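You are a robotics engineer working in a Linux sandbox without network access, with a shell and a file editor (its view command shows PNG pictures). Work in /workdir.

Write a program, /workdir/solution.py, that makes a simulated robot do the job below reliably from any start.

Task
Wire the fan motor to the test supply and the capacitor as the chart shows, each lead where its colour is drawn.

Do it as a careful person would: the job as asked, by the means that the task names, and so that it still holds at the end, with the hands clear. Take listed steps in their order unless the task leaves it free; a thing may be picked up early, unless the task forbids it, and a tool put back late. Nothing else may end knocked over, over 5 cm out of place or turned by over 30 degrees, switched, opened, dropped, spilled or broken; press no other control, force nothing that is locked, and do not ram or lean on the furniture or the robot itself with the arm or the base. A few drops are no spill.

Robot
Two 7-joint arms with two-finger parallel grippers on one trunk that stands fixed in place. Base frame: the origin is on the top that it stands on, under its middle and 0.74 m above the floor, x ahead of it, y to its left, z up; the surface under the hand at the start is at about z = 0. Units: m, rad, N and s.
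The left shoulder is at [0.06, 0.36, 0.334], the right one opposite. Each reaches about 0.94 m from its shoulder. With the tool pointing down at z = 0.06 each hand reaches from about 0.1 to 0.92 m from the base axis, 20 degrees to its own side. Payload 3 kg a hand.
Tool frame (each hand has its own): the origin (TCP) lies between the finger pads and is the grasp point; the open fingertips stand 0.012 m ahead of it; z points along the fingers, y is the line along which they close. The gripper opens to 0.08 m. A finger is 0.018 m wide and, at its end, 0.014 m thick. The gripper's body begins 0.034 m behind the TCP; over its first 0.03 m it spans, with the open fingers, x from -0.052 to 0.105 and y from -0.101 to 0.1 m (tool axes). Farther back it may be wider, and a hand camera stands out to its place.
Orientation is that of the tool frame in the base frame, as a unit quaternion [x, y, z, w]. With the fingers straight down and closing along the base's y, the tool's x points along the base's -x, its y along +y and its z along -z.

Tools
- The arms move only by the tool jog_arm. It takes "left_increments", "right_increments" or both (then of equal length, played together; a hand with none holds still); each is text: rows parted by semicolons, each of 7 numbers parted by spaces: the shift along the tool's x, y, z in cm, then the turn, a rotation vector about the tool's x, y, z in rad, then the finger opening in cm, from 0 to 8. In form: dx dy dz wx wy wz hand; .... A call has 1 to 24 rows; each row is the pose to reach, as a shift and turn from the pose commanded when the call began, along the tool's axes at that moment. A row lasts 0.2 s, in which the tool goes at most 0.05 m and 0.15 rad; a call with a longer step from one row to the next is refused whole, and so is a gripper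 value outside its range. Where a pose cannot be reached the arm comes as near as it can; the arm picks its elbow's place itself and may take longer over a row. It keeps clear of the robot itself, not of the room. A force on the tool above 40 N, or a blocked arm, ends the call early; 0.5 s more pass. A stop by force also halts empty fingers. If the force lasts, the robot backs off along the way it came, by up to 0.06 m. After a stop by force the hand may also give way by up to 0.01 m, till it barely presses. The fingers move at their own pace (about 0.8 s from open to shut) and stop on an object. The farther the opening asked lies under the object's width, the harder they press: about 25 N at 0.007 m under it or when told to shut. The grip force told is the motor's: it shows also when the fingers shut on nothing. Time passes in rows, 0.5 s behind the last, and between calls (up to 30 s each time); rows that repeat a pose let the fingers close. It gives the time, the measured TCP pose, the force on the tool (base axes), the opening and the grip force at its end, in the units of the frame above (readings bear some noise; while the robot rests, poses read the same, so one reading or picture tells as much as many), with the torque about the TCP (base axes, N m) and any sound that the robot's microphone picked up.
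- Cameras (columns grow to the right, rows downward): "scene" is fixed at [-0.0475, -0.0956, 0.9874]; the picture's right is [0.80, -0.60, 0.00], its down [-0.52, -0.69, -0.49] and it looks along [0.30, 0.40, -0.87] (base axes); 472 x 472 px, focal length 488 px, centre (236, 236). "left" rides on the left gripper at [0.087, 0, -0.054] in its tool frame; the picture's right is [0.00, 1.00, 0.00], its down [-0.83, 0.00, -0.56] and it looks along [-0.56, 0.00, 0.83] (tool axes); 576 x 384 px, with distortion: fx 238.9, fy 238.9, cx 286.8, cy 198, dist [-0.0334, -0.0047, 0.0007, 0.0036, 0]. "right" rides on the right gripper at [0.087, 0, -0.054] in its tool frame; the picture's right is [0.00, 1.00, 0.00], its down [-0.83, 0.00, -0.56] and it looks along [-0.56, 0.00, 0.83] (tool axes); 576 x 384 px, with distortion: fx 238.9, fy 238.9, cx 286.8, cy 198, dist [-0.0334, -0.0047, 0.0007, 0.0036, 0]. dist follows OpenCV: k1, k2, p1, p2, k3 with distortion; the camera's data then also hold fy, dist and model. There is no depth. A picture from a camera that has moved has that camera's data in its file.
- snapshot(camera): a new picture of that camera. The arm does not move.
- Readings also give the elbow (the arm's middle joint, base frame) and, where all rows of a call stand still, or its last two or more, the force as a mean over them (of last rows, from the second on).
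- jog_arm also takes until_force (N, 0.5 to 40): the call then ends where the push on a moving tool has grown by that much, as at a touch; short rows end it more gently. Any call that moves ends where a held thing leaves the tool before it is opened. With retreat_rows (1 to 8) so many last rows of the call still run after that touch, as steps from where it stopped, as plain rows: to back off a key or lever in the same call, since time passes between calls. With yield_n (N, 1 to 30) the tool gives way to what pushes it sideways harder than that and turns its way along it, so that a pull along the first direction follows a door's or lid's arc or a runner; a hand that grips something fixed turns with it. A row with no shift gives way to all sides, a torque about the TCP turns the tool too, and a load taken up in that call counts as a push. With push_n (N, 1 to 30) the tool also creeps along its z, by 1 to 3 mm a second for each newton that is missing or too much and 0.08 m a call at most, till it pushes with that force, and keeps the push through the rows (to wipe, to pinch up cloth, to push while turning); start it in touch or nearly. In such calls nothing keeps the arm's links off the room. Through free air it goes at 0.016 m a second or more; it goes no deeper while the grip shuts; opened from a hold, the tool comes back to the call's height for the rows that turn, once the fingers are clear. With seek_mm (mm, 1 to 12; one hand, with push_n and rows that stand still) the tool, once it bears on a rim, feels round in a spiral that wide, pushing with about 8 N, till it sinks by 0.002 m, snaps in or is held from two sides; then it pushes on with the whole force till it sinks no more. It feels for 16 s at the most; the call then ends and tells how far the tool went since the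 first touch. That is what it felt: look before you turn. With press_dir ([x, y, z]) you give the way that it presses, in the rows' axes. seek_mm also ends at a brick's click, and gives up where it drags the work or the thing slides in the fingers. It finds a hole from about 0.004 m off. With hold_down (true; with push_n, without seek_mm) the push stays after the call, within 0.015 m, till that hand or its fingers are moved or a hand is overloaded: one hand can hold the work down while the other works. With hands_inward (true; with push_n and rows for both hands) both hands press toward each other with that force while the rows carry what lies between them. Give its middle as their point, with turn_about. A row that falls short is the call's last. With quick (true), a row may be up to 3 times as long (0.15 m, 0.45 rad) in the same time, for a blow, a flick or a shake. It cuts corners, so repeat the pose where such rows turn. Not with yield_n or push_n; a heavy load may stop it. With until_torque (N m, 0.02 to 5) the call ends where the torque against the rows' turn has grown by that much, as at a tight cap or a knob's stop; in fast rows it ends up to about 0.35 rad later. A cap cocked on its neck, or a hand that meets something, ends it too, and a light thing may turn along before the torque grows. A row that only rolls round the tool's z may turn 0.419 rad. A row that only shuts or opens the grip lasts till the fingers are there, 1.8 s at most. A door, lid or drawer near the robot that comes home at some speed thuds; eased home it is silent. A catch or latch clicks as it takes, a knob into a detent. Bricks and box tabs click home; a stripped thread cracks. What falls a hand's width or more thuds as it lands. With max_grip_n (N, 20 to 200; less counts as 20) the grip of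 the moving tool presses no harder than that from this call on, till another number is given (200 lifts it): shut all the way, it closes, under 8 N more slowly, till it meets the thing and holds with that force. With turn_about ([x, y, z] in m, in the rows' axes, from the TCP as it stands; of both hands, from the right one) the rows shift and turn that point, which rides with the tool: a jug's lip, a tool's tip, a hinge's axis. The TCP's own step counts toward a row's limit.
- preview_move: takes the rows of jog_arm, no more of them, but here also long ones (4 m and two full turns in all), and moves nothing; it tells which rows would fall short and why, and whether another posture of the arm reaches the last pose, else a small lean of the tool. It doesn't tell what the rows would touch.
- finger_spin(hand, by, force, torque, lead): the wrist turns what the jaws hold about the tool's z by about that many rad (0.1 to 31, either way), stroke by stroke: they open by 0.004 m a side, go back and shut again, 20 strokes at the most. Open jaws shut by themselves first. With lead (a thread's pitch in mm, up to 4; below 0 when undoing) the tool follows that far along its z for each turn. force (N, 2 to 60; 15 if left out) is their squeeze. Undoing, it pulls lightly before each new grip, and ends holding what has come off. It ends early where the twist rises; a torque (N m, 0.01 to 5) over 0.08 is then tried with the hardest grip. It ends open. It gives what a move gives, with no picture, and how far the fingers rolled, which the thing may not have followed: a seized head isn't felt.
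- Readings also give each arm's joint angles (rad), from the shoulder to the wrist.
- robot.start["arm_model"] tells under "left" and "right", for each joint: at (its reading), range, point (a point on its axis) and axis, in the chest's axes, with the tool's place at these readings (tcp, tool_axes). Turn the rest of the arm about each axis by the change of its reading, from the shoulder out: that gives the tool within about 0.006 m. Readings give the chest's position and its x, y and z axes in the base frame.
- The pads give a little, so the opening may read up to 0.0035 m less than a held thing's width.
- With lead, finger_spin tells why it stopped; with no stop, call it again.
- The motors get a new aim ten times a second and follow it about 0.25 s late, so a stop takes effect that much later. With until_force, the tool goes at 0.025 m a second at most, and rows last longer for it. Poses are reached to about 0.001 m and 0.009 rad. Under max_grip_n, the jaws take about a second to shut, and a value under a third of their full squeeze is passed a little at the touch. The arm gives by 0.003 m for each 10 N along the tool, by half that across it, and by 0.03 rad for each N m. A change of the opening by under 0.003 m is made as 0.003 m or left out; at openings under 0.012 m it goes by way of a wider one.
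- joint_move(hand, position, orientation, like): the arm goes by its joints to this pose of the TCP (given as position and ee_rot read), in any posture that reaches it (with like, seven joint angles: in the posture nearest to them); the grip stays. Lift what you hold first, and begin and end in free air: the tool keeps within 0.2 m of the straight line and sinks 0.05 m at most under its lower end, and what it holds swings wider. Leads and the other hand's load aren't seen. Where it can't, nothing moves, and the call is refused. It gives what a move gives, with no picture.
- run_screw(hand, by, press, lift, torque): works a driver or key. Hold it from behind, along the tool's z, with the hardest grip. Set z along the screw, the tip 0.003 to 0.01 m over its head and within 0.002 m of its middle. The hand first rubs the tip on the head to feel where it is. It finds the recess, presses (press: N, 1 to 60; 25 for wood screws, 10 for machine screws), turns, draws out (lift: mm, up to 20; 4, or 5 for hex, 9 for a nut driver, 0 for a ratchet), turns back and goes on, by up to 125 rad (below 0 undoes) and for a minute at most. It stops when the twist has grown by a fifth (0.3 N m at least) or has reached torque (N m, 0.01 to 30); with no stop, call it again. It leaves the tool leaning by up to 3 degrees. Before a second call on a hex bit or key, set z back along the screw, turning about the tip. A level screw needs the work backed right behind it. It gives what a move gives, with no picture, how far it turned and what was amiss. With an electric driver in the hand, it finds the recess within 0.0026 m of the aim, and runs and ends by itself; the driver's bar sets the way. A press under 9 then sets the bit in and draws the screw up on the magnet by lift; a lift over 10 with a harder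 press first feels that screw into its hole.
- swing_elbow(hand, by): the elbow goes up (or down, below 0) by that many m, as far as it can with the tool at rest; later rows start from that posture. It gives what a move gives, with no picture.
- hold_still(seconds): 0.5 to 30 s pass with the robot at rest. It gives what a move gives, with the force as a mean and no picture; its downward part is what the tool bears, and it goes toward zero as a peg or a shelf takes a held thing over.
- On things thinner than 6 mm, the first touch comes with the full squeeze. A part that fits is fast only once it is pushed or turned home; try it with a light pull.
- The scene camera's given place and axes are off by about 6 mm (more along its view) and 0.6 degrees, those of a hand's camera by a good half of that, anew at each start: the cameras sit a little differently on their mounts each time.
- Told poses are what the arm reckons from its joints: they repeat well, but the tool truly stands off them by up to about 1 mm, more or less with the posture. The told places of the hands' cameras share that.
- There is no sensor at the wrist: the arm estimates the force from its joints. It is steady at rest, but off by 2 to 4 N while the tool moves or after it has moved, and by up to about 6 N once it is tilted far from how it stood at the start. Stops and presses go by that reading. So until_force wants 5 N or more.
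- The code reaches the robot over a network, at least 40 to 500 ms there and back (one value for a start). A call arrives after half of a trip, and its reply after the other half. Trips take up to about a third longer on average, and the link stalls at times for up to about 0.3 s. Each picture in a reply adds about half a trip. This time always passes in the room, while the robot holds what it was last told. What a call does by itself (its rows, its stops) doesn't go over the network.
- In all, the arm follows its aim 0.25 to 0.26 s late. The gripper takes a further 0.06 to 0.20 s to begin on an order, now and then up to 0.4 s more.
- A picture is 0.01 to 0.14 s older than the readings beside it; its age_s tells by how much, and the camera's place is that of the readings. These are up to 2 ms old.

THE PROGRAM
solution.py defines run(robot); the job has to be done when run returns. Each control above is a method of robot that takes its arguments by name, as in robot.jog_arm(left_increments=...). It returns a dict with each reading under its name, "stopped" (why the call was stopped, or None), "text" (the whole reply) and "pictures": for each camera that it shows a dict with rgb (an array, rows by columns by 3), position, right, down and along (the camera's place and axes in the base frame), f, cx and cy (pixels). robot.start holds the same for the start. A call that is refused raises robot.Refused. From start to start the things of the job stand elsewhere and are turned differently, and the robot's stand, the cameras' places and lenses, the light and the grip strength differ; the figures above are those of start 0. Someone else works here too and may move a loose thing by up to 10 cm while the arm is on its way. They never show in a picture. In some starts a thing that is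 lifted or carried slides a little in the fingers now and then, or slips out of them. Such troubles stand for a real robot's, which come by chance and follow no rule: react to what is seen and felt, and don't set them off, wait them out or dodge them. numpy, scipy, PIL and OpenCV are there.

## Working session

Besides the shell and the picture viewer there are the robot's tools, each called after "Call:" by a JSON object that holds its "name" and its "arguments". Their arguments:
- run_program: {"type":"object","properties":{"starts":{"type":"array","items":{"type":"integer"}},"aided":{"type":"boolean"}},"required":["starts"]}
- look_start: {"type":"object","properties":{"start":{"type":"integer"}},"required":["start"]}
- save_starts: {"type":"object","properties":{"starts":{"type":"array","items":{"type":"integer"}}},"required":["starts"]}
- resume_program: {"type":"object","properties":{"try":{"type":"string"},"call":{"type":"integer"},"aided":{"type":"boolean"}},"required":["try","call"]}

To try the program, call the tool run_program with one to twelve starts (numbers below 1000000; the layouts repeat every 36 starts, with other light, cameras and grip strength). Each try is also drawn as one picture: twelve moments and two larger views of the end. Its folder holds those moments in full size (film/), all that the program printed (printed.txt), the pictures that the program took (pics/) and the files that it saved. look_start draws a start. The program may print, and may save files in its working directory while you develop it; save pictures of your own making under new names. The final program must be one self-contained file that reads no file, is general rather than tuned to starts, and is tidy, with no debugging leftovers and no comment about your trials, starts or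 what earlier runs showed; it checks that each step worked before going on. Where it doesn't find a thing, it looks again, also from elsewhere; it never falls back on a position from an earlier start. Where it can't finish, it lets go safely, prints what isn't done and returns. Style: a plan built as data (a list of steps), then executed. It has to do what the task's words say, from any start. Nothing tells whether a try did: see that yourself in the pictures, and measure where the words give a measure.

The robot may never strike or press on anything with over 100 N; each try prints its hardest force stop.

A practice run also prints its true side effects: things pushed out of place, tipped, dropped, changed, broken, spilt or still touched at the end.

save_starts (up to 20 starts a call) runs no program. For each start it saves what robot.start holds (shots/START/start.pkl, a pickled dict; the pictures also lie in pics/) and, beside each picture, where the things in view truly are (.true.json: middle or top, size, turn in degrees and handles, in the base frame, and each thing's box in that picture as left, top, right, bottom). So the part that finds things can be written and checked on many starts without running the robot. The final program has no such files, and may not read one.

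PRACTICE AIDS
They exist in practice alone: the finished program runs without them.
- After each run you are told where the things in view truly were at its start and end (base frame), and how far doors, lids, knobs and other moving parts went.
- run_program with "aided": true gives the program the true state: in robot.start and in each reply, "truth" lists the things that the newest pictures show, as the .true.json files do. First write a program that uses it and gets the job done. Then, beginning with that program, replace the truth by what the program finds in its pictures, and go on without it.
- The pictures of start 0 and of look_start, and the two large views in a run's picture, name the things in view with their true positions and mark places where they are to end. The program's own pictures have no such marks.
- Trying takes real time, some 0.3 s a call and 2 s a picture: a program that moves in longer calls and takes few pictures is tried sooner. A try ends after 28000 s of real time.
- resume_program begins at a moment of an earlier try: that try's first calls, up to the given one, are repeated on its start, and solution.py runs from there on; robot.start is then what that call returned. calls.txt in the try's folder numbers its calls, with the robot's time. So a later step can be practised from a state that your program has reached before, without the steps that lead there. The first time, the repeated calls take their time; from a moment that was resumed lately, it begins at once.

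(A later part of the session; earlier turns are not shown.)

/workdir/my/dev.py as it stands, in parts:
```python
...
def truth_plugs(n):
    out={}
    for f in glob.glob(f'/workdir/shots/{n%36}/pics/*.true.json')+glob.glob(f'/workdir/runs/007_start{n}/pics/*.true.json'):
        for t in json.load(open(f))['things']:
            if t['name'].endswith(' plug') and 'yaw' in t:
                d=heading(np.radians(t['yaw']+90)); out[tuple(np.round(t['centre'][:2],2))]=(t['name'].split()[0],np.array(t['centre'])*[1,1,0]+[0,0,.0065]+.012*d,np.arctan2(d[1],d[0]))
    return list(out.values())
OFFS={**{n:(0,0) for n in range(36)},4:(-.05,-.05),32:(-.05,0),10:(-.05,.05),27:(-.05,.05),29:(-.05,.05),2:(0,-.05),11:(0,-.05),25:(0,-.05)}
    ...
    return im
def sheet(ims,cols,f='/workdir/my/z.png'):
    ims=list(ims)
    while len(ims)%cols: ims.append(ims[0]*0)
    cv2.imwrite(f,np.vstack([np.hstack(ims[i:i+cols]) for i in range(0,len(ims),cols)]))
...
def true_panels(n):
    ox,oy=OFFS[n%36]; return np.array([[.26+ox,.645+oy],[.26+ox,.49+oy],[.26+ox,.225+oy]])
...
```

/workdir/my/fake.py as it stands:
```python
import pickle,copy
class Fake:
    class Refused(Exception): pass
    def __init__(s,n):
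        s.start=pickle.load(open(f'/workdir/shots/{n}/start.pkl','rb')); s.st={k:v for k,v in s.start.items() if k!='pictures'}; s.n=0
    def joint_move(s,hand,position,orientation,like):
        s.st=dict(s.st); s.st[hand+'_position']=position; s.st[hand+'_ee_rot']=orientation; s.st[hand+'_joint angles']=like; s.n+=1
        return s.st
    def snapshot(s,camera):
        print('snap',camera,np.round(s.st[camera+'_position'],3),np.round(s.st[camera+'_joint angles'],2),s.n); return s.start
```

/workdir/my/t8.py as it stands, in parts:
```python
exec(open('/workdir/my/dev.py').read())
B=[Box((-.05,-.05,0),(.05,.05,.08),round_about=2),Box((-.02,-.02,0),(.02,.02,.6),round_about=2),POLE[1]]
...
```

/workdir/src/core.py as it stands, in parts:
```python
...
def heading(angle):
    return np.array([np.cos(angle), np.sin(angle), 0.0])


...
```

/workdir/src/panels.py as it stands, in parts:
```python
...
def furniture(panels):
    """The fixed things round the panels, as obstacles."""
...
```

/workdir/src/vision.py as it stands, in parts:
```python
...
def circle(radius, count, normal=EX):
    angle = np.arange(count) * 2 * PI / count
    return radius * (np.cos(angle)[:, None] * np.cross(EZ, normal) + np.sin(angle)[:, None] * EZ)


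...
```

```bash
cd /workdir && cat src/vision.py src/leads.py src/panels.py
```

```text
# ---------------------------------------------------------------- pictures

class View:
    """A hand camera's picture; mount corrects the camera's told place and axes."""

    def __init__(self, picture, mount=np.zeros(6)):
        self.rgb = np.asarray(picture["rgb"], np.float32)
        self.told_axes = Rotation.from_matrix(np.array([picture[k] for k in ("right", "down", "along")]).T).as_matrix()
        self.told_position = np.array(picture["position"], float)
        self.focal = np.array([picture["f"], picture.get("fy", picture["f"])])
        self.centre = np.array([picture["cx"], picture["cy"]]) - 0.5
        self.lens = np.array(picture.get("dist", np.zeros(5)), float)
        self.correct(mount)

    def correct(self, mount):
        self.position = self.told_position + self.told_axes @ mount[:3]
        self.axes = self.told_axes @ Rotation.from_rotvec(mount[3:]).as_matrix()

    def bend(self, xy):
        k1, k2, p1, p2, k3 = self.lens
        x, y = xy[..., 0], xy[..., 1]
        r2 = np.minimum(x * x + y * y, 3.0)
        k = 1 + r2 * (k1 + r2 * (k2 + r2 * k3))
        return np.stack([x * k + 2 * p1 * x * y + p2 * (r2 + 2 * x * x),
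                         y * k + 2 * p2 * x * y + p1 * (r2 + 2 * y * y)], -1)

    def project(self, points):
        local = (points - self.position) @ self.axes
        return self.bend(local[..., :2] / np.maximum(local[..., 2:], 1e-4)) * self.focal + self.centre

    def rays(self, pixels):
        bent = (np.asarray(pixels, float) - self.centre) / self.focal
        xy = bent.copy()
        for _ in range(10):
            xy += bent - self.bend(xy)
        return np.concatenate([xy, np.ones_like(xy[..., :1])], -1) @ self.axes.T

    def on_plane(self, pixels, point, normal):
        rays = self.rays(pixels)
        return self.position + rays * ((point - self.position) @ normal / (rays @ normal))[..., None]

    def sample(self, image, points, outside=np.nan):
        """The image's values where the points show in it."""
        pixels = np.clip(self.project(points), -10, 5000).astype(np.float32)
        flat = pixels.reshape(-1, 2)
        flat = np.resize(flat, (len(flat) // 1000 + 1, 1000, 2))
        values = cv2.remap(image, flat, None, cv2.INTER_LINEAR, borderValue=(outside,) * 3)
        count = pixels.size // 2
        return values.reshape((-1,) + image.shape[2:])[:count].reshape(pixels.shape[:-1] + image.shape[2:])


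# ---------------------------------------------------------------- sockets

RING = 0.0097
SOCKET_HEIGHT = 0.042


def circle(radius, count, normal=EX):
    angle = np.arange(count) * 2 * PI / count
    return radius * (np.cos(angle)[:, None] * np.cross(EZ, normal) + np.sin(angle)[:, None] * EZ)


def whiteness(view):
    return np.log(view.rgb[..., 0] + view.rgb[..., 1] + 12)


def fit_ring(view, guess, normal=EX, reach=0.003):
    """The middle and radius of a socket's pale ring in the plane through the guess, and how much of it shows."""
    image = whiteness(view)
    spokes = circle(1.0, 48, normal)
    middle, radius = guess.copy(), RING
    for span in (reach, 0.0015):
        radii = radius + np.arange(-span - 0.001, span + 0.001, 0.0001)
        values = np.nan_to_num(view.sample(image, middle + spokes[:, None] * radii[:, None]), nan=9.0)
        slope = -ndimage.gaussian_filter1d(np.exp(values), 4, axis=1, order=1)[:, 10:-10]
        peak = slope.argmax(1) + 10
        rows = np.arange(len(spokes))
        clear = (values[rows, peak - 10] - values[rows, peak + 9] > 0.25) & (values.max(1) < 8)
        if clear.sum() < 12:
            return None
        design, found = np.c_[spokes[clear] @ np.cross(EZ, normal), spokes[clear, 2], np.ones(clear.sum())], radii[peak][clear]
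        weight = np.ones(len(found))
        for scale in (0.001, 0.0007, 0.0005, 0.0003, 0.0003, 0.0003):
            fit = np.linalg.lstsq(design * weight[:, None], found * weight, rcond=None)[0]
            weight = 1 / (1 + ((design @ fit - found) / scale) ** 2)
        middle, radius = middle + fit[0] * np.cross(EZ, normal) + fit[1] * EZ, fit[2]
    return middle, radius, (np.abs(design @ fit - found) < 0.0005).sum() / len(spokes)


def find_rings(view, low, high):
    """Pale rings with a dark hole on upright faces that look toward the robot, between two corners."""
    image = whiteness(view)
    x, y = np.meshgrid(np.arange(low[0], high[0], 0.001), np.arange(low[1], high[1], 0.001), indexing="ij")
    spots = np.stack([x, y, np.full_like(x, SOCKET_HEIGHT)], -1)
    pale = np.sort(view.sample(image, spots[:, :, None] + circle(0.65 * RING, 12)), -1)[..., 1]
    around = np.sort(view.sample(image, spots[:, :, None] + circle(1.3 * RING, 12)), -1)[..., -3]
    score = np.nan_to_num(np.minimum(pale - around, 1.5 * (pale - view.sample(image, spots))))
    score[-unit(view.position - spots)[..., 0] < 0.3] = 0
    rings = []
    for spot in spots[(score == ndimage.maximum_filter(score, 15)) & (score > 0.2)]:
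        ring = fit_ring(view, spot)
        if ring and ring[2] > 0.6 and abs(ring[1] / RING - 1) < 0.2 and all(norm(ring[0] - r[0]) > 0.01 for r in rings):
            rings.append(ring)
    return rings


# ---------------------------------------------------------------- leads

COLOURS = ("red", "black", "yellow", "blue")
PIN, BODY, BOOT, HALF, CABLE = 0.018, 0.028, 0.014, 0.0065, 0.003
BENCH = np.array([[-0.1, -0.16], [0.62, 1.0]])

# The outline of a plug's body, pin along x: points (x, y), their outward normals and their weights.
OUTLINE = np.array([(-x, s * HALF, 0, s, 1) for x in np.linspace(0.003, BODY - 0.003, 6) for s in (-1, 1)]
                   + [(0, y, 1, 0, 1.5) for y in (-0.004, 0, 0.004)]
                   + [(-BODY, y, -1, 0, 1) for y in (-0.006, 0.006)])


def ramp(value, low, high):
    return np.clip((value - low) / (high - low), 0, 1)


def on_bench(points):
    return ((points[..., :2] > BENCH[0]) & (points[..., :2] < BENCH[1])).all(-1)


def tints(view):
    """Log brightness, redness and blueness of each pixel."""
    rgb = cv2.GaussianBlur(view.rgb, (0, 0), 0.6) + 4
    return np.log(np.stack([rgb.sum(-1), rgb[..., 0] / rgb[..., 1], rgb[..., 2] / rgb[..., 1]], -1))


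def colour_maps(view):
    """How much each pixel looks like each lead, judged against the bench's wood; "light" is its brightness."""
    tint = tints(view)
    pixels = np.stack(np.meshgrid(np.arange(0, tint.shape[1], 6), np.arange(0, tint.shape[0], 6)), -1)
    sparse = tint[::6, ::6]
    wood = (on_bench(view.on_plane(pixels, np.zeros(3), EZ)) & (view.rays(pixels)[..., 2] < -0.3)
            & (np.abs(sparse[..., 1] - sparse[..., 2] - 0.55) < 0.3))
    light, red, blue = np.moveaxis(tint - np.median(sparse[wood] if wood.any() else sparse[0], 0), -1, 0)
    cold = blue - red
    maps = {"red": ramp(red + np.minimum(blue, 0), 0.2, 0.7),
            "yellow": ramp((-blue - np.maximum(red, 0)) + 0.8 * ramp(light, 0.3, 0.7) * ramp(-blue - red, -0.05, 0.15), 0.25, 0.9),
            "blue": ramp(cold, 0.6, 1.2),
            "black": ramp(cold, 0.08, 0.36) * ramp(cold, 0.95, 0.7) * ramp(light, 0.6, 0.2),
            "light": light}
    return {name: image.astype(np.float32) for name, image in maps.items()}


def place(spots, points):
    """Points given in a plug's frame, for plugs that lie at spots (x, y, yaw)."""
    cos, sin = np.cos(spots[..., 2:]), np.sin(spots[..., 2:])
    x, y = spots[..., :1] + cos * points[:, 0] - sin * points[:, 1], spots[..., 1:2] + sin * points[:, 0] + cos * points[:, 1]
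    return np.stack([x, y, np.full_like(x, HALF)], -1)


def outline_match(view, image, spots, blur):
    """For plugs at the spots: how well a colour ends at each point of their outlines."""
    edge = place(spots, OUTLINE)
    normal = place(spots, OUTLINE[:, :2] + OUTLINE[:, 2:4]) - edge
    edge[..., 2] -= HALF * np.sign(np.einsum("...i,...i", normal, view.position - edge))
    return sum(view.sample(image, edge - normal * d, 0.0) - view.sample(image, edge + normal * d, 1.0)
               for d in (blur, 2 * blur)) / 2


def pin_match(view, light, spots):
    """How much a bright pin stands out before plugs at the spots."""
    points = grid((0.006, 0.009, 0.012, 0.015), (-0.0045, -0.0012, 0, 0.0012, 0.0045))
    values = view.sample(light, place(spots, points), 0.0).reshape(spots.shape[:-1] + (4, 5))
    return np.tanh(2 * (values[..., 1:4].mean(-1) - (values[..., 0] + values[..., 4]) / 2).clip(0)).mean(-1)


def fit_plug(view, maps, colour, middle):
    """The spot of the plug whose body lies about the middle, and how sure that is."""
    blur = max(0.001, 0.9 * norm(view.position - np.r_[middle, 0]) / view.focal[0])
    boot = np.array([(-BODY - 0.004, 0), (-BODY - 0.008, 0), (-BODY - 0.012, 0)])

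    def matches(spots, blur):
        return (outline_match(view, maps[colour], spots, blur), pin_match(view, maps["light"], spots),
                view.sample(maps[colour], place(spots, boot), 0.0).mean(-1))

    def best(spots, blur):
        outline, pin, tail = matches(spots, blur)
        return spots[(np.average(outline, 1, OUTLINE[:, 4]) + 0.3 * pin + 0.3 * tail).argmax()]

    x, y, yaw = grid(np.arange(-0.009, 0.01, 0.003) + BODY / 2, (-0.002, 0, 0.002), np.arange(48) * PI / 24).T
    spot = best(np.c_[middle + x[:, None] * np.c_[np.cos(yaw), np.sin(yaw)] + y[:, None] * np.c_[-np.sin(yaw), np.cos(yaw)], yaw],
                max(blur, 0.0015))
    for size in (1, 0.5, 0.5, 0.25, 0.12):
        spot = best(spot + grid(*[np.arange(-2, 3)] * 3) * [0.0012, 0.0012, 0.06] * size, blur)
    outline, pin, tail = matches(spot, blur)
    sides = min(outline[OUTLINE[:, 3] == side].mean() for side in (-1, 1))
    return spot, 0.6 * sides + 0.15 * outline[OUTLINE[:, 2] == 1].mean() + 0.25 * pin + 0.15 * tail


def find_plugs(view, maps, colour, hidden, least=0.5):
    """The spots (x, y, yaw) of the plugs of a colour that lie on the bench, surest first."""
    x, y = np.meshgrid(np.arange(*BENCH[:, 0], 0.002), np.arange(*BENCH[:, 1], 0.002), indexing="ij")
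    points = np.stack([x, y, np.full_like(x, HALF)], -1)
    image = (view.sample(maps[colour], points, 0.0) * (unit(view.position - points)[..., 2] > 0.4)).astype(np.float32)
    thick = cv2.GaussianBlur(image, (0, 0), 2) - 0.7 * cv2.GaussianBlur(image, (0, 0), 7)
    peaks = np.argwhere((thick == ndimage.maximum_filter(thick, 9)) & (thick > 0.15))
    peaks = sorted(peaks[~hidden(points[peaks[:, 0], peaks[:, 1]])], key=lambda peak: -thick[tuple(peak)])
    plugs = []
    for spot, sure in sorted((fit_plug(view, maps, colour, points[i, j, :2]) for i, j in peaks[:12]), key=lambda fit: -fit[1]):
        if sure > least and all(norm(middle_of(spot) - middle_of(known)) > 0.012 for known, _ in plugs):
            plugs.append((spot, sure))
    return plugs


def middle_of(spot):
    return place(spot, np.array([(-BODY / 2, 0)]))[0]


def cable_match(view, image, spots):
    """How well a cable shows at the spots (x, y, yaw), running along their yaw."""
    points = place(spots, grid((-0.004, 0, 0.004), (-0.006, 0, 0.006))) - (HALF - CABLE) * EZ
    values = view.sample(image, points, 0.0).reshape(spots.shape[:-1] + (3, 3))
    return (values[..., 1] - (values[..., 0] + values[..., 2]) / 2).mean(-1)


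def trace_cable(view, image, spot):
    """Spots a centimetre apart along the cable that leaves a plug's boot, as far as it shows; they point to the plug."""
    trails = np.r_[place(spot, np.array([(-BODY - BOOT, 0)]))[0, :2], spot[2]][None, None]
    scores, bends = np.zeros((1, 1)), np.linspace(-0.45, 0.45, 13)
    for _ in range(28):
        last = np.repeat(trails[:, -1], len(bends), 0)
        bend = np.tile(bends, len(trails))
        way = last[:, 2] + bend / 2
        steps = last + np.c_[-0.01 * np.cos(way), -0.01 * np.sin(way), bend]
        total = np.repeat(scores[:, -1], len(bends)) + cable_match(view, image, steps) - 0.09 - 0.6 * bend ** 2
        order = np.argsort(-total)
        kept = order[np.sort(np.unique(np.round(steps[order] / [0.0012, 0.0012, 0.1]), axis=0, return_index=True)[1])[:60]]
        trails = np.concatenate([trails[kept // len(bends)], steps[kept, None]], 1)
        scores = np.c_[scores[kept // len(bends)], total[kept]]
    best, end = np.unravel_index(scores.argmax(), scores.shape)
    return trails[best, 1:end + 1]


def fit_cable(view, image, spot):
    """The spot on a cable that is nearest to the given one, or None."""
    side, bend = grid(np.arange(-0.02, 0.021, 0.001), np.arange(-0.5, 0.51, 0.05)).T
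    spots = spot + np.c_[-side * np.sin(spot[2]), side * np.cos(spot[2]), bend]
    along = np.c_[np.cos(spots[:, 2]), np.sin(spots[:, 2]), 0 * side]
    match = np.mean([cable_match(view, image, spots + along * step) for step in (-0.012, 0, 0.012)], 0)
    best = (match - 8 * np.abs(side) - 0.1 * np.abs(bend)).argmax()
    return spots[best] if match[best] > 0.3 else None


# ---------------------------------------------------------------- the three panels

# The sockets from left to right, as the chart draws them too: name, panel and offset from the panel's middle.
SOCKETS = (("LIVE", 0, 0.02), ("NEUTRAL", 0, -0.02),
           ("COMMON", 1, 0.06), ("MAIN", 1, 0.02), ("LINK", 1, -0.02), ("START", 1, -0.06),
           ("FEED", 2, 0.02), ("OUT", 2, -0.02))
NAMES, PANEL, ALONG = (np.array(column) for column in zip(*SOCKETS))
PANEL_GAPS = np.array([0.155, 0.0, -0.265])
PAD_CORNER = np.array([0.009, 0.0087, -0.0058])


def socket_places(panels):
    """The mouths of the sockets, from the (x, y) of the panels' faces."""
    return np.c_[panels[PANEL, 0], panels[PANEL, 1] + ALONG, np.full(len(PANEL), SOCKET_HEIGHT)]


def match_panels(rings):
    """Rough places of the panels that explain most rings, and how many sockets were seen."""
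    pattern = socket_places(np.c_[np.zeros(3), PANEL_GAPS])[:, :2]
    shifts = (rings[:, None, :2] - pattern).reshape(-1, 2)
    near = norm(shifts[:, None, None] + pattern[:, None] - rings[:, :2]) < 0.015
    best = (near.any(2).sum(1) + 0.01 * near.sum((1, 2))).argmax()
    sockets, seen = np.nonzero(near[best])
    return (rings[seen, :2] - pattern[sockets]).mean(0) + np.c_[np.zeros(3), PANEL_GAPS], len(set(sockets))


def sight_sockets(view, panels):
    """The sockets whose rings show clearly near their expected places, as (number, pixel)."""
    sightings = []
    for number, mouth in enumerate(socket_places(panels)):
        if unit(mouth - view.position)[0] > 0.3 and norm(mouth - view.position) < 0.45:
            ring = fit_ring(view, mouth, reach=0.004)
            ring = ring and fit_ring(view, ring[0])
            if ring and ring[2] > 0.75 and abs(ring[1] / RING - 1) < 0.15:
                sightings.append((number, view.project(ring[0])))
    return sightings


def sight_pads(view, position, axes, opening):
    """The corners where the dark pads meet the white fingers, as (point, pixel)."""
    image, sightings = whiteness(view), []
    for side in (-1, 1):
        corner = (PAD_CORNER + EY * opening / 2) * [1, side, 1]
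        edges = np.r_[np.linspace(0.002, 0.015, 8)[:, None] * EZ, np.linspace(0.002, 0.012, 8)[:, None] * -EX]
        spot, across = corner, EY * side * 0.0007
        for step in (0.0005, 0.0001):
            spots = spot + grid(np.arange(-26, 27), np.arange(-26, 27), [0]) * step
            points = spots[:, None] + edges
            rise = (view.sample(image, position + (points + across) @ axes.T, 0.0)
                    - view.sample(image, position + (points - across) @ axes.T, 9.0))
            score = np.sqrt(np.maximum(rise, 0)).reshape(-1, 2, 8).mean(2).prod(1)
            spot = spots[score.argmax()]
        if score.max() > 0.3:
            sightings.append((position + axes @ corner, view.project(position + axes @ spot)))
    return sightings


def adjust(sightings, panels):
    """The panels' places and the cameras' mounts that best explain sightings (hand, view, socket or point, pixel)."""
    def misses(values):
        mounts, places = dict(zip(HANDS, values[:12].reshape(2, 6))), values[12:].reshape(3, 2)
        mouths, out = socket_places(places), []
        for hand, view, seen, pixel in sightings:
            view.correct(mounts[hand])
            point = seen if np.ndim(seen) else mouths[seen]
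            out.append((view.project(point) - pixel) / (0.1 + 0.06 / norm(point - view.position)))
        return np.concatenate(out + [values[:12] / np.tile([0.0035] * 3 + [0.006] * 3, 2),
                                     (places - panels).ravel() / 0.03])

    values = least_squares(misses, np.r_[np.zeros(12), panels.ravel()], loss="soft_l1", x_scale=0.003).x
    return values[12:].reshape(3, 2), dict(zip(HANDS, values[:12].reshape(2, 6)))


def easel_frame(panels):
    """The middle of the chart's lower edge, and its axes: x up the sheet, y to the left."""
    return np.r_[panels[1] + [0.151, -0.05], 0.14], turn(1, -np.radians(68))


def furniture(panels):
    """The fixed things round the panels, as obstacles."""
    supply, motor, capacitor = np.c_[panels, np.zeros(3)]
    return [Box((0, -0.055, 0), (0.078, 0.055, 0.126), supply), Box((0, -0.055, 0), (0.14, 0.055, 0.004), supply),
            Box((0, -0.085, 0), (0.028, 0.085, 0.086), motor), Box((0, -0.085, 0), (0.14, 0.085, 0.004), motor),
            Box((0.04, -0.025, 0.04), (0.13, 0.064, 0.13), motor, round_about=1),
            Box((0.05, -0.025, 0), (0.12, 0.064, 0.06), motor), Box((0.08, -0.08, 0.08), (0.09, 0, 0.09), motor),
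            Box((0, -0.049, 0), (0.028, 0.049, 0.086), capacitor), Box((0, -0.049, 0), (0.14, 0.049, 0.004), capacitor),
            Box((0.035, -0.019, 0), (0.073, 0.019, 0.118), capacitor, round_about=2),
            Box((0, -0.22, -0.02), (0.3, 0.22, 0), *easel_frame(panels)),
            Box((0.18, -0.225, 0), (0.33, -0.195, 0.15), motor), Box((0.18, 0.115, 0), (0.33, 0.145, 0.15), motor),
            Box((-2, 0.53, 0), (2, 1, 2), motor), Box((-0.09, -1.3, 0), (0.6, -0.62, 0.15), motor),
            Box((0.14, -1.3, 0), (0.6, -0.59, 0.27), motor)]


def read_chart(view, panels):
    """The colour that the chart draws at each socket, or None if its row of dots is not all seen."""
    origin, axes = easel_frame(panels)
    up, left = np.meshgrid(np.arange(0.01, 0.28, 0.001), np.arange(0.21, -0.21, -0.001), indexing="ij")
    tint = view.sample(tints(view), origin + np.stack([up, left, 0 * up], -1) @ axes.T)
    light, red, blue = np.moveaxis(np.nan_to_num(tint - np.nanmedian(tint, (0, 1))), -1, 0)
    inks = {"red": red > 0.55, "yellow": (blue < -0.55) & (red < 0.45), "blue": blue - red > 0.6,
            "black": (light < -0.65) & (np.abs(red) < 0.25) & (np.abs(blue) < 0.25)}
    dots = []
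    for colour, ink in inks.items():
        depth = ndimage.distance_transform_edt(ink)
        labels, count = ndimage.label(depth > 4.5)
        dots += [(*ndimage.center_of_mass(labels == i), colour) for i in range(1, count + 1) if depth[labels == i].max() < 11]
    for level, _, _ in dots:
        row = [colour for height, _, colour in sorted(dots, key=lambda dot: dot[1]) if abs(height - level) < 7]
        if sorted(row) == sorted(COLOURS * 2):
            return dict(zip(NAMES, row))
    return None
```

View /workdir/start0/pics/000_scene.png

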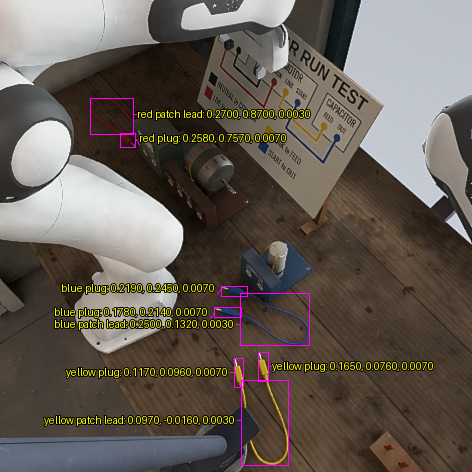

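```bash
cd /workdir && ls runs | tail -8; cat runs/020_start0/log.txt | cut -c1-220 | head -120
```

```text
015_start16
015_start5
016_start16
017_start16
018_start16
019_start5
020_start0
020_start13
DBG refused left [2.39, -1.1, -1.1, 2.94, -1.0, 1.81, -3.6] [1.9, -0.84, -0.79, 2.83, 0.06, 1.11, -2.71] [0.008, 0.047] it found no way there; nothing moved
DBG refused left [2.39, -1.1, -1.1, 2.94, -1.0, 1.81, -3.6] [2.24, -1.0, -1.0, 2.92, -0.71, 1.61, -3.41] [0.008, 0.047] it found no way there; nothing moved
DBG refused left [2.39, -1.1, -1.1, 2.94, -1.0, 1.81, -3.6] [2.24, -1.0, -1.0, 2.92, -0.71, 1.61, -3.41] [0.008, 0.047] it found no way there; nothing moved
DBG refused left [2.39, -1.1, -1.1, 2.94, -1.0, 1.81, -3.6] [2.24, -1.0, -1.0, 2.92, -0.71, 1.61, -3.41] [0.008, 0.047] it found no way there; nothing moved
the left arm found no way
panels [[0.2606, 0.645], [0.261, 0.49], [0.2604, 0.2259]] mounts {'left': [4.1, -0.2, 6.0, 7.0, 7.6, -3.6], 'right': [-1.9, 1.7, -4.1, -0.7, -1.5, -2.7]} t 53.1 rbbrybyb
DBG   route yellow [0.169 0.087 1.192] right 0 10 0.016 None cost 9.1 path 2
DBG direct FEED 58.9
DBG aim [ 2.1  1.5 -3.8]
   grip inhand [-1.3  0.2  0.6] tilt 90 w 0.0125 t 77.4
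   before inhand [-1.8 -0.4  0.4] tilt 90 w 0.0125 t 85.0
DBG push FEED [ 1.6 -0.7  0.2] True ): it sank and bears again, or is held from two sides; the com
DBG   route yellow [0.07  0.16  2.618] left 0 10 0.016 None cost 7.1 path 5
DBG   route yellow [-0.044  0.218  2.559] left 1 15 0.0 [-0.1   0.01 -0.15] cost 10.2 path 4
DBG move LINK [0.07  0.16  2.618] 111.0
DBG aim [-0.  0.  0.]
   grip inhand [-0.   0.9  0.1] tilt 90 w 0.0023 t 125.3
DBG   route yellow [0.201 0.194 0.886] left 0 10 0.016 None cost 12.2 path 3
DBG direct LINK 142.3
DBG aim [2.7 6.4 1.7]
DBG down [-1.  -0.5  8.4] e tool's z of: [2.094, -1.222]
chest position: [0.0, -0.0001, 0.334]
chest axes: [[1.0, 0.0, 0.0], [0.0, 1.0, 0.0001], [0.0, -0.0001, 1.0]]
stopped in row 5 (left hand): the force on the tool changed by as much as was asked; the commanded pose now lies on the row's line, as far along as the tool got
the fingers did not get down to the yellow lead
DBG   route yellow [0.189 0.192 0.77 ] left 0 10 0.016 None cost 8.6 path 5
DBG direct LINK 160.6
DBG aim [ 9.9  2.7 -1.9]
   grip inhand [-11.9   0.    4. ] tilt 98 w 0.0125 t 171.0
DBG refused left [-1.7, 0.03, 0.32, 2.88, -2.49, -0.44, 0.86] [-0.99, -0.3, 1.45, 2.79, -2.44, -0.51, -0.67] [0.008, 0.046] it found no way there; nothing moved
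the left arm was stopped: stopped (left hand): the force on the tool passed its limit at 58 N (the readings are from after the stop); the commanded pose is now the measured one
no way LINK 12 0 [([0.309, 0.295, 2.843], 0)]
no plug is in LINK
DBG   route blue [0.145 0.16  2.094] left 0 10 0.016 None cost 4.1 path 1
DBG   route blue [0.209 0.247 1.918] left 1 0 0.0 [-0.1   0.02 -0.38] cost 6.6 path 1
DBG move OUT [0.145 0.16  2.094] 203.7
the blue lead is not where it was
DBG   route blue [0.17  0.135 5.236] left 0 10 0.016 None cost 3.6 path 1
DBG   route blue [0.221 0.218 5.049] left 0 0 0.0 [ 0.07 -0.02 -3.51] cost 8.9 path 1
DBG move OUT [0.17  0.135 5.236] 218.2
DBG aim [-0.  0.  0.]
   grip inhand [-9.4  0.9 -0. ] tilt 90 w 0.0027 t 232.8
DBG   route blue [0.154 0.164 2.087] left 0 10 0.016 None cost 6.3 path 1
DBG direct OUT 245.1
DBG aim [-0.8  0.3  0. ]
DBG down [ 3.8 -5.3 32.2] ]
chest position: [0.0, -0.0001, 0.334]
chest axes: [[1.0, 0.0, 0.0], [0.0, 1.0, 0.0], [0.0, 0.0, 1.0]]
stops so far: 2, the hardest at 58 N
stopped in row 3 (left hand): the force on the tool passed its limit at 40 N (the readings are from after the stop); the commanded pose is now the measured one
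the fingers did not get down to the blue lead
DBG   route blue [0.154 0.164 2.087] left 0 10 0.016 None cost 5.9 path 1
DBG direct OUT 256.9
DBG aim [-0.6  0.5 -0. ]
DBG down [ 2.4 -5.5 27.2] ]
chest position: [0.0, -0.0001, 0.334]
chest axes: [[1.0, 0.0, 0.0], [0.0, 1.0, 0.0], [0.0, 0.0, 1.0]]
stops so far: 3, the hardest at 58 N
stopped in row 3 (left hand): the force on the tool passed its limit at 48 N (the readings are from after the stop); the commanded pose is now the measured one
the fingers did not get down to the blue lead
DBG   route blue [0.154 0.164 2.094] right 1 0 0.02 None cost 6.2 path 3
DBG direct OUT 269.1
DBG aim [ 1.7 -2.3 -1.3]
   grip inhand [ 3.  -0.1 -0.4] tilt 90 w 0.0125 t 291.1
   before inhand [ 2.4  0.2 -1.4] tilt 90 w 0.0125 t 300.3
DBG push OUT [-4.9 -0.9  1.7] False ): it sank and bears again, or is held from two sides; the com
the plug did not snap into OUT
DBG   route blue [0.27  0.085 0.524] right 0 10 0.016 None cost 7.0 path 2
DBG   route blue [0.234 0.206 0.001] right 1 0 0.02 None cost 5.5 path 2
DBG   route blue [0.247 0.141 1.448] left 1 20 0.016 None cost 5.0 path 2
DBG direct OUT 318.1
DBG aim [ 0.8 -1.8 -0.9]
   grip inhand [1.9 0.1 0.6] tilt 90 w 0.0121 t 335.9
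DBG refused left [-0.66, -0.53, 1.7, 2.81, -2.6, -0.27, 0.51] [-0.43, -0.04, 1.4, 2.77, -1.75, 0.25, 0.26] [0.018, 0.033] it found no way there; nothing moved
   before inhand [ 2.2 -0.3 -0.1] tilt 90 w 0.0121 t 346.1
DBG push OUT [-4.9 -1.   0.6] False : it sank and bears again, or is held from two sides; the comm
the plug did not snap into OUT
DBG   route blue [0.17 0.16 0.  ] left 0 18 0.016 None cost 3.9 path 1
DBG   route blue [0.234 0.206 0.   ] left 1 20 0.016 None cost 3.6 path 1
DBG   route blue [0.174 0.156 6.204] right 1 12 0.02 None cost 4.8 path 1
DBG direct OUT 363.5
DBG aim [-0.6  0.  -0.4]
   grip inhand [ 2.7 -0.2 -0.2] tilt 90 w 0.0125 t 382.9
   before inhand [ 2.8 -0.  -0.2] tilt 90 w 0.0125 t 388.2
DBG push OUT [-5.8 -1.3  1.4] False ): it sank and bears again, or is held from two sides; the com
the plug did not snap into OUT
DBG   route blue [0.27  0.085 0.524] left 0 10 0.016 None cost 4.6 path 2
DBG   route blue [ 0.235  0.206 -0.001] right 1 12 0.02 None cost 4.5 path 2
DBG   route blue [0.272 0.084 0.385] right 1 12 0.02 None cost 5.8 path 2
DBG direct OUT 420.7
DBG aim [-0.7 -0.8  0.8]
   grip inhand [ 3.1 -0.2  0.7] tilt 90 w 0.0125 t 441.4
   before inhand [ 2.9  0.2 -0.2] tilt 90 w 0.0125 t 449.1
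DBG push OUT [-5.4 -0.6  0.8] False ): it sank and bears again, or is held from two sides; the com
the plug did not snap into OUT
DBG   route blue [0.17  0.135 0.   ] left 0 10 0.016 None cost 9.3 path 1
DBG   route blue [ 0.235  0.205 -0.005] right 1 12 0.02 None cost 8.8 path 1
no plug is in OUT
DBG   route blue [0.195 0.035 0.   ] left 1 6 0.02 None cost 5.9 path 4
DBG   route blue [ 0.172  0.137 -0.03 ] left 1 -25 0.012 None cost 3.3 path 1
DBG move START [0.195 0.035 0.   ] 464.1
DBG aim [-2.1 -0.3  2.6]
DBG down [ 1.8 -0.6  5. ] 
chest position: [0.0, -0.0001, 0.334]
chest axes: [[1.0, 0.0, 0.0], [0.0, 1.0, 0.0], [0.0, 0.0, 1.0]]
stops so far: 3, the hardest at 58 N
stopped in row 5 (left hand): the force on the tool changed by as much as was asked; the commanded pose now lies on the row's line, as far along as the tool got
the fingers did not get down to the blue lead
DBG   route blue [0.195 0.035 0.   ] left 1 6 0.02 None cost 6.6 path 5
DBG   route blue [0.174 0.138 0.007] left 1 -25 0.012 None cost 3.2 path 1
DBG move START [0.195 0.035 0.   ] 492.6
DBG aim [-3.2 -1.5 -1.3]
DBG down [ 1.7 -0.1  4.8] 
chest position: [0.0, -0.0001, 0.334]
chest axes: [[1.0, 0.0, 0.0], [0.0, 1.0, 0.0], [0.0, 0.0, 1.0]]
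stops so far: 3, the hardest at 58 N
stopped in row 5 (left hand): the force on the tool changed by as much as was asked; the commanded pose now lies on the row's line, as far along as the tool got
the fingers did not get down to the blue lead
DBG   route blue [0.22  0.035 0.   ] left 1 6 0.02 None cost 6.2 path 5
DBG   route blue [0.174 0.138 0.   ] left 1 -25 0.012 None cost 3.6 path 1
```

```bash
cd /workdir && cat > my/top2.py <<'E'
exec(open('/workdir/my/dev.py').read())
S=1000; im=np.full((800,1200,3),255,np.uint8)
def px(p): return (int((1.02-p[1])*S),int((.65-p[0])*S))
col=dict(red=(0,0,255),black=(0,0,0),yellow=(0,190,220),blue=(255,0,0))
for b in furniture(true_panels(0))+POLE_BASE:
    c=np.array([b.middle+b.axes@(b.half*[i,j,0]) for i,j in((1,1),(1,-1),(-1,-1),(-1,1))]); cv2.polylines(im,[np.array([px(p) for p in c])],True,(150,150,150),1)
cv2.circle(im,px((.06,.36)),83,(150,150,150),1)
for n in range(36):
    o=np.r_[OFFS[n],0]
    for c,f,y in truth_plugs(n):
        f=f-o; cv2.arrowedLine(im,px(f-heading(y)*.028),px(f+heading(y)*.01),col[c],1,cv2.LINE_AA,tipLength=.25); cv2.putText(im,str(n),px(f-heading(y)*.034),0,.3,col[c],1)
cv2.imwrite('my/z.png',im)
E
python my/top2.py
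```

```text
(no output)
```

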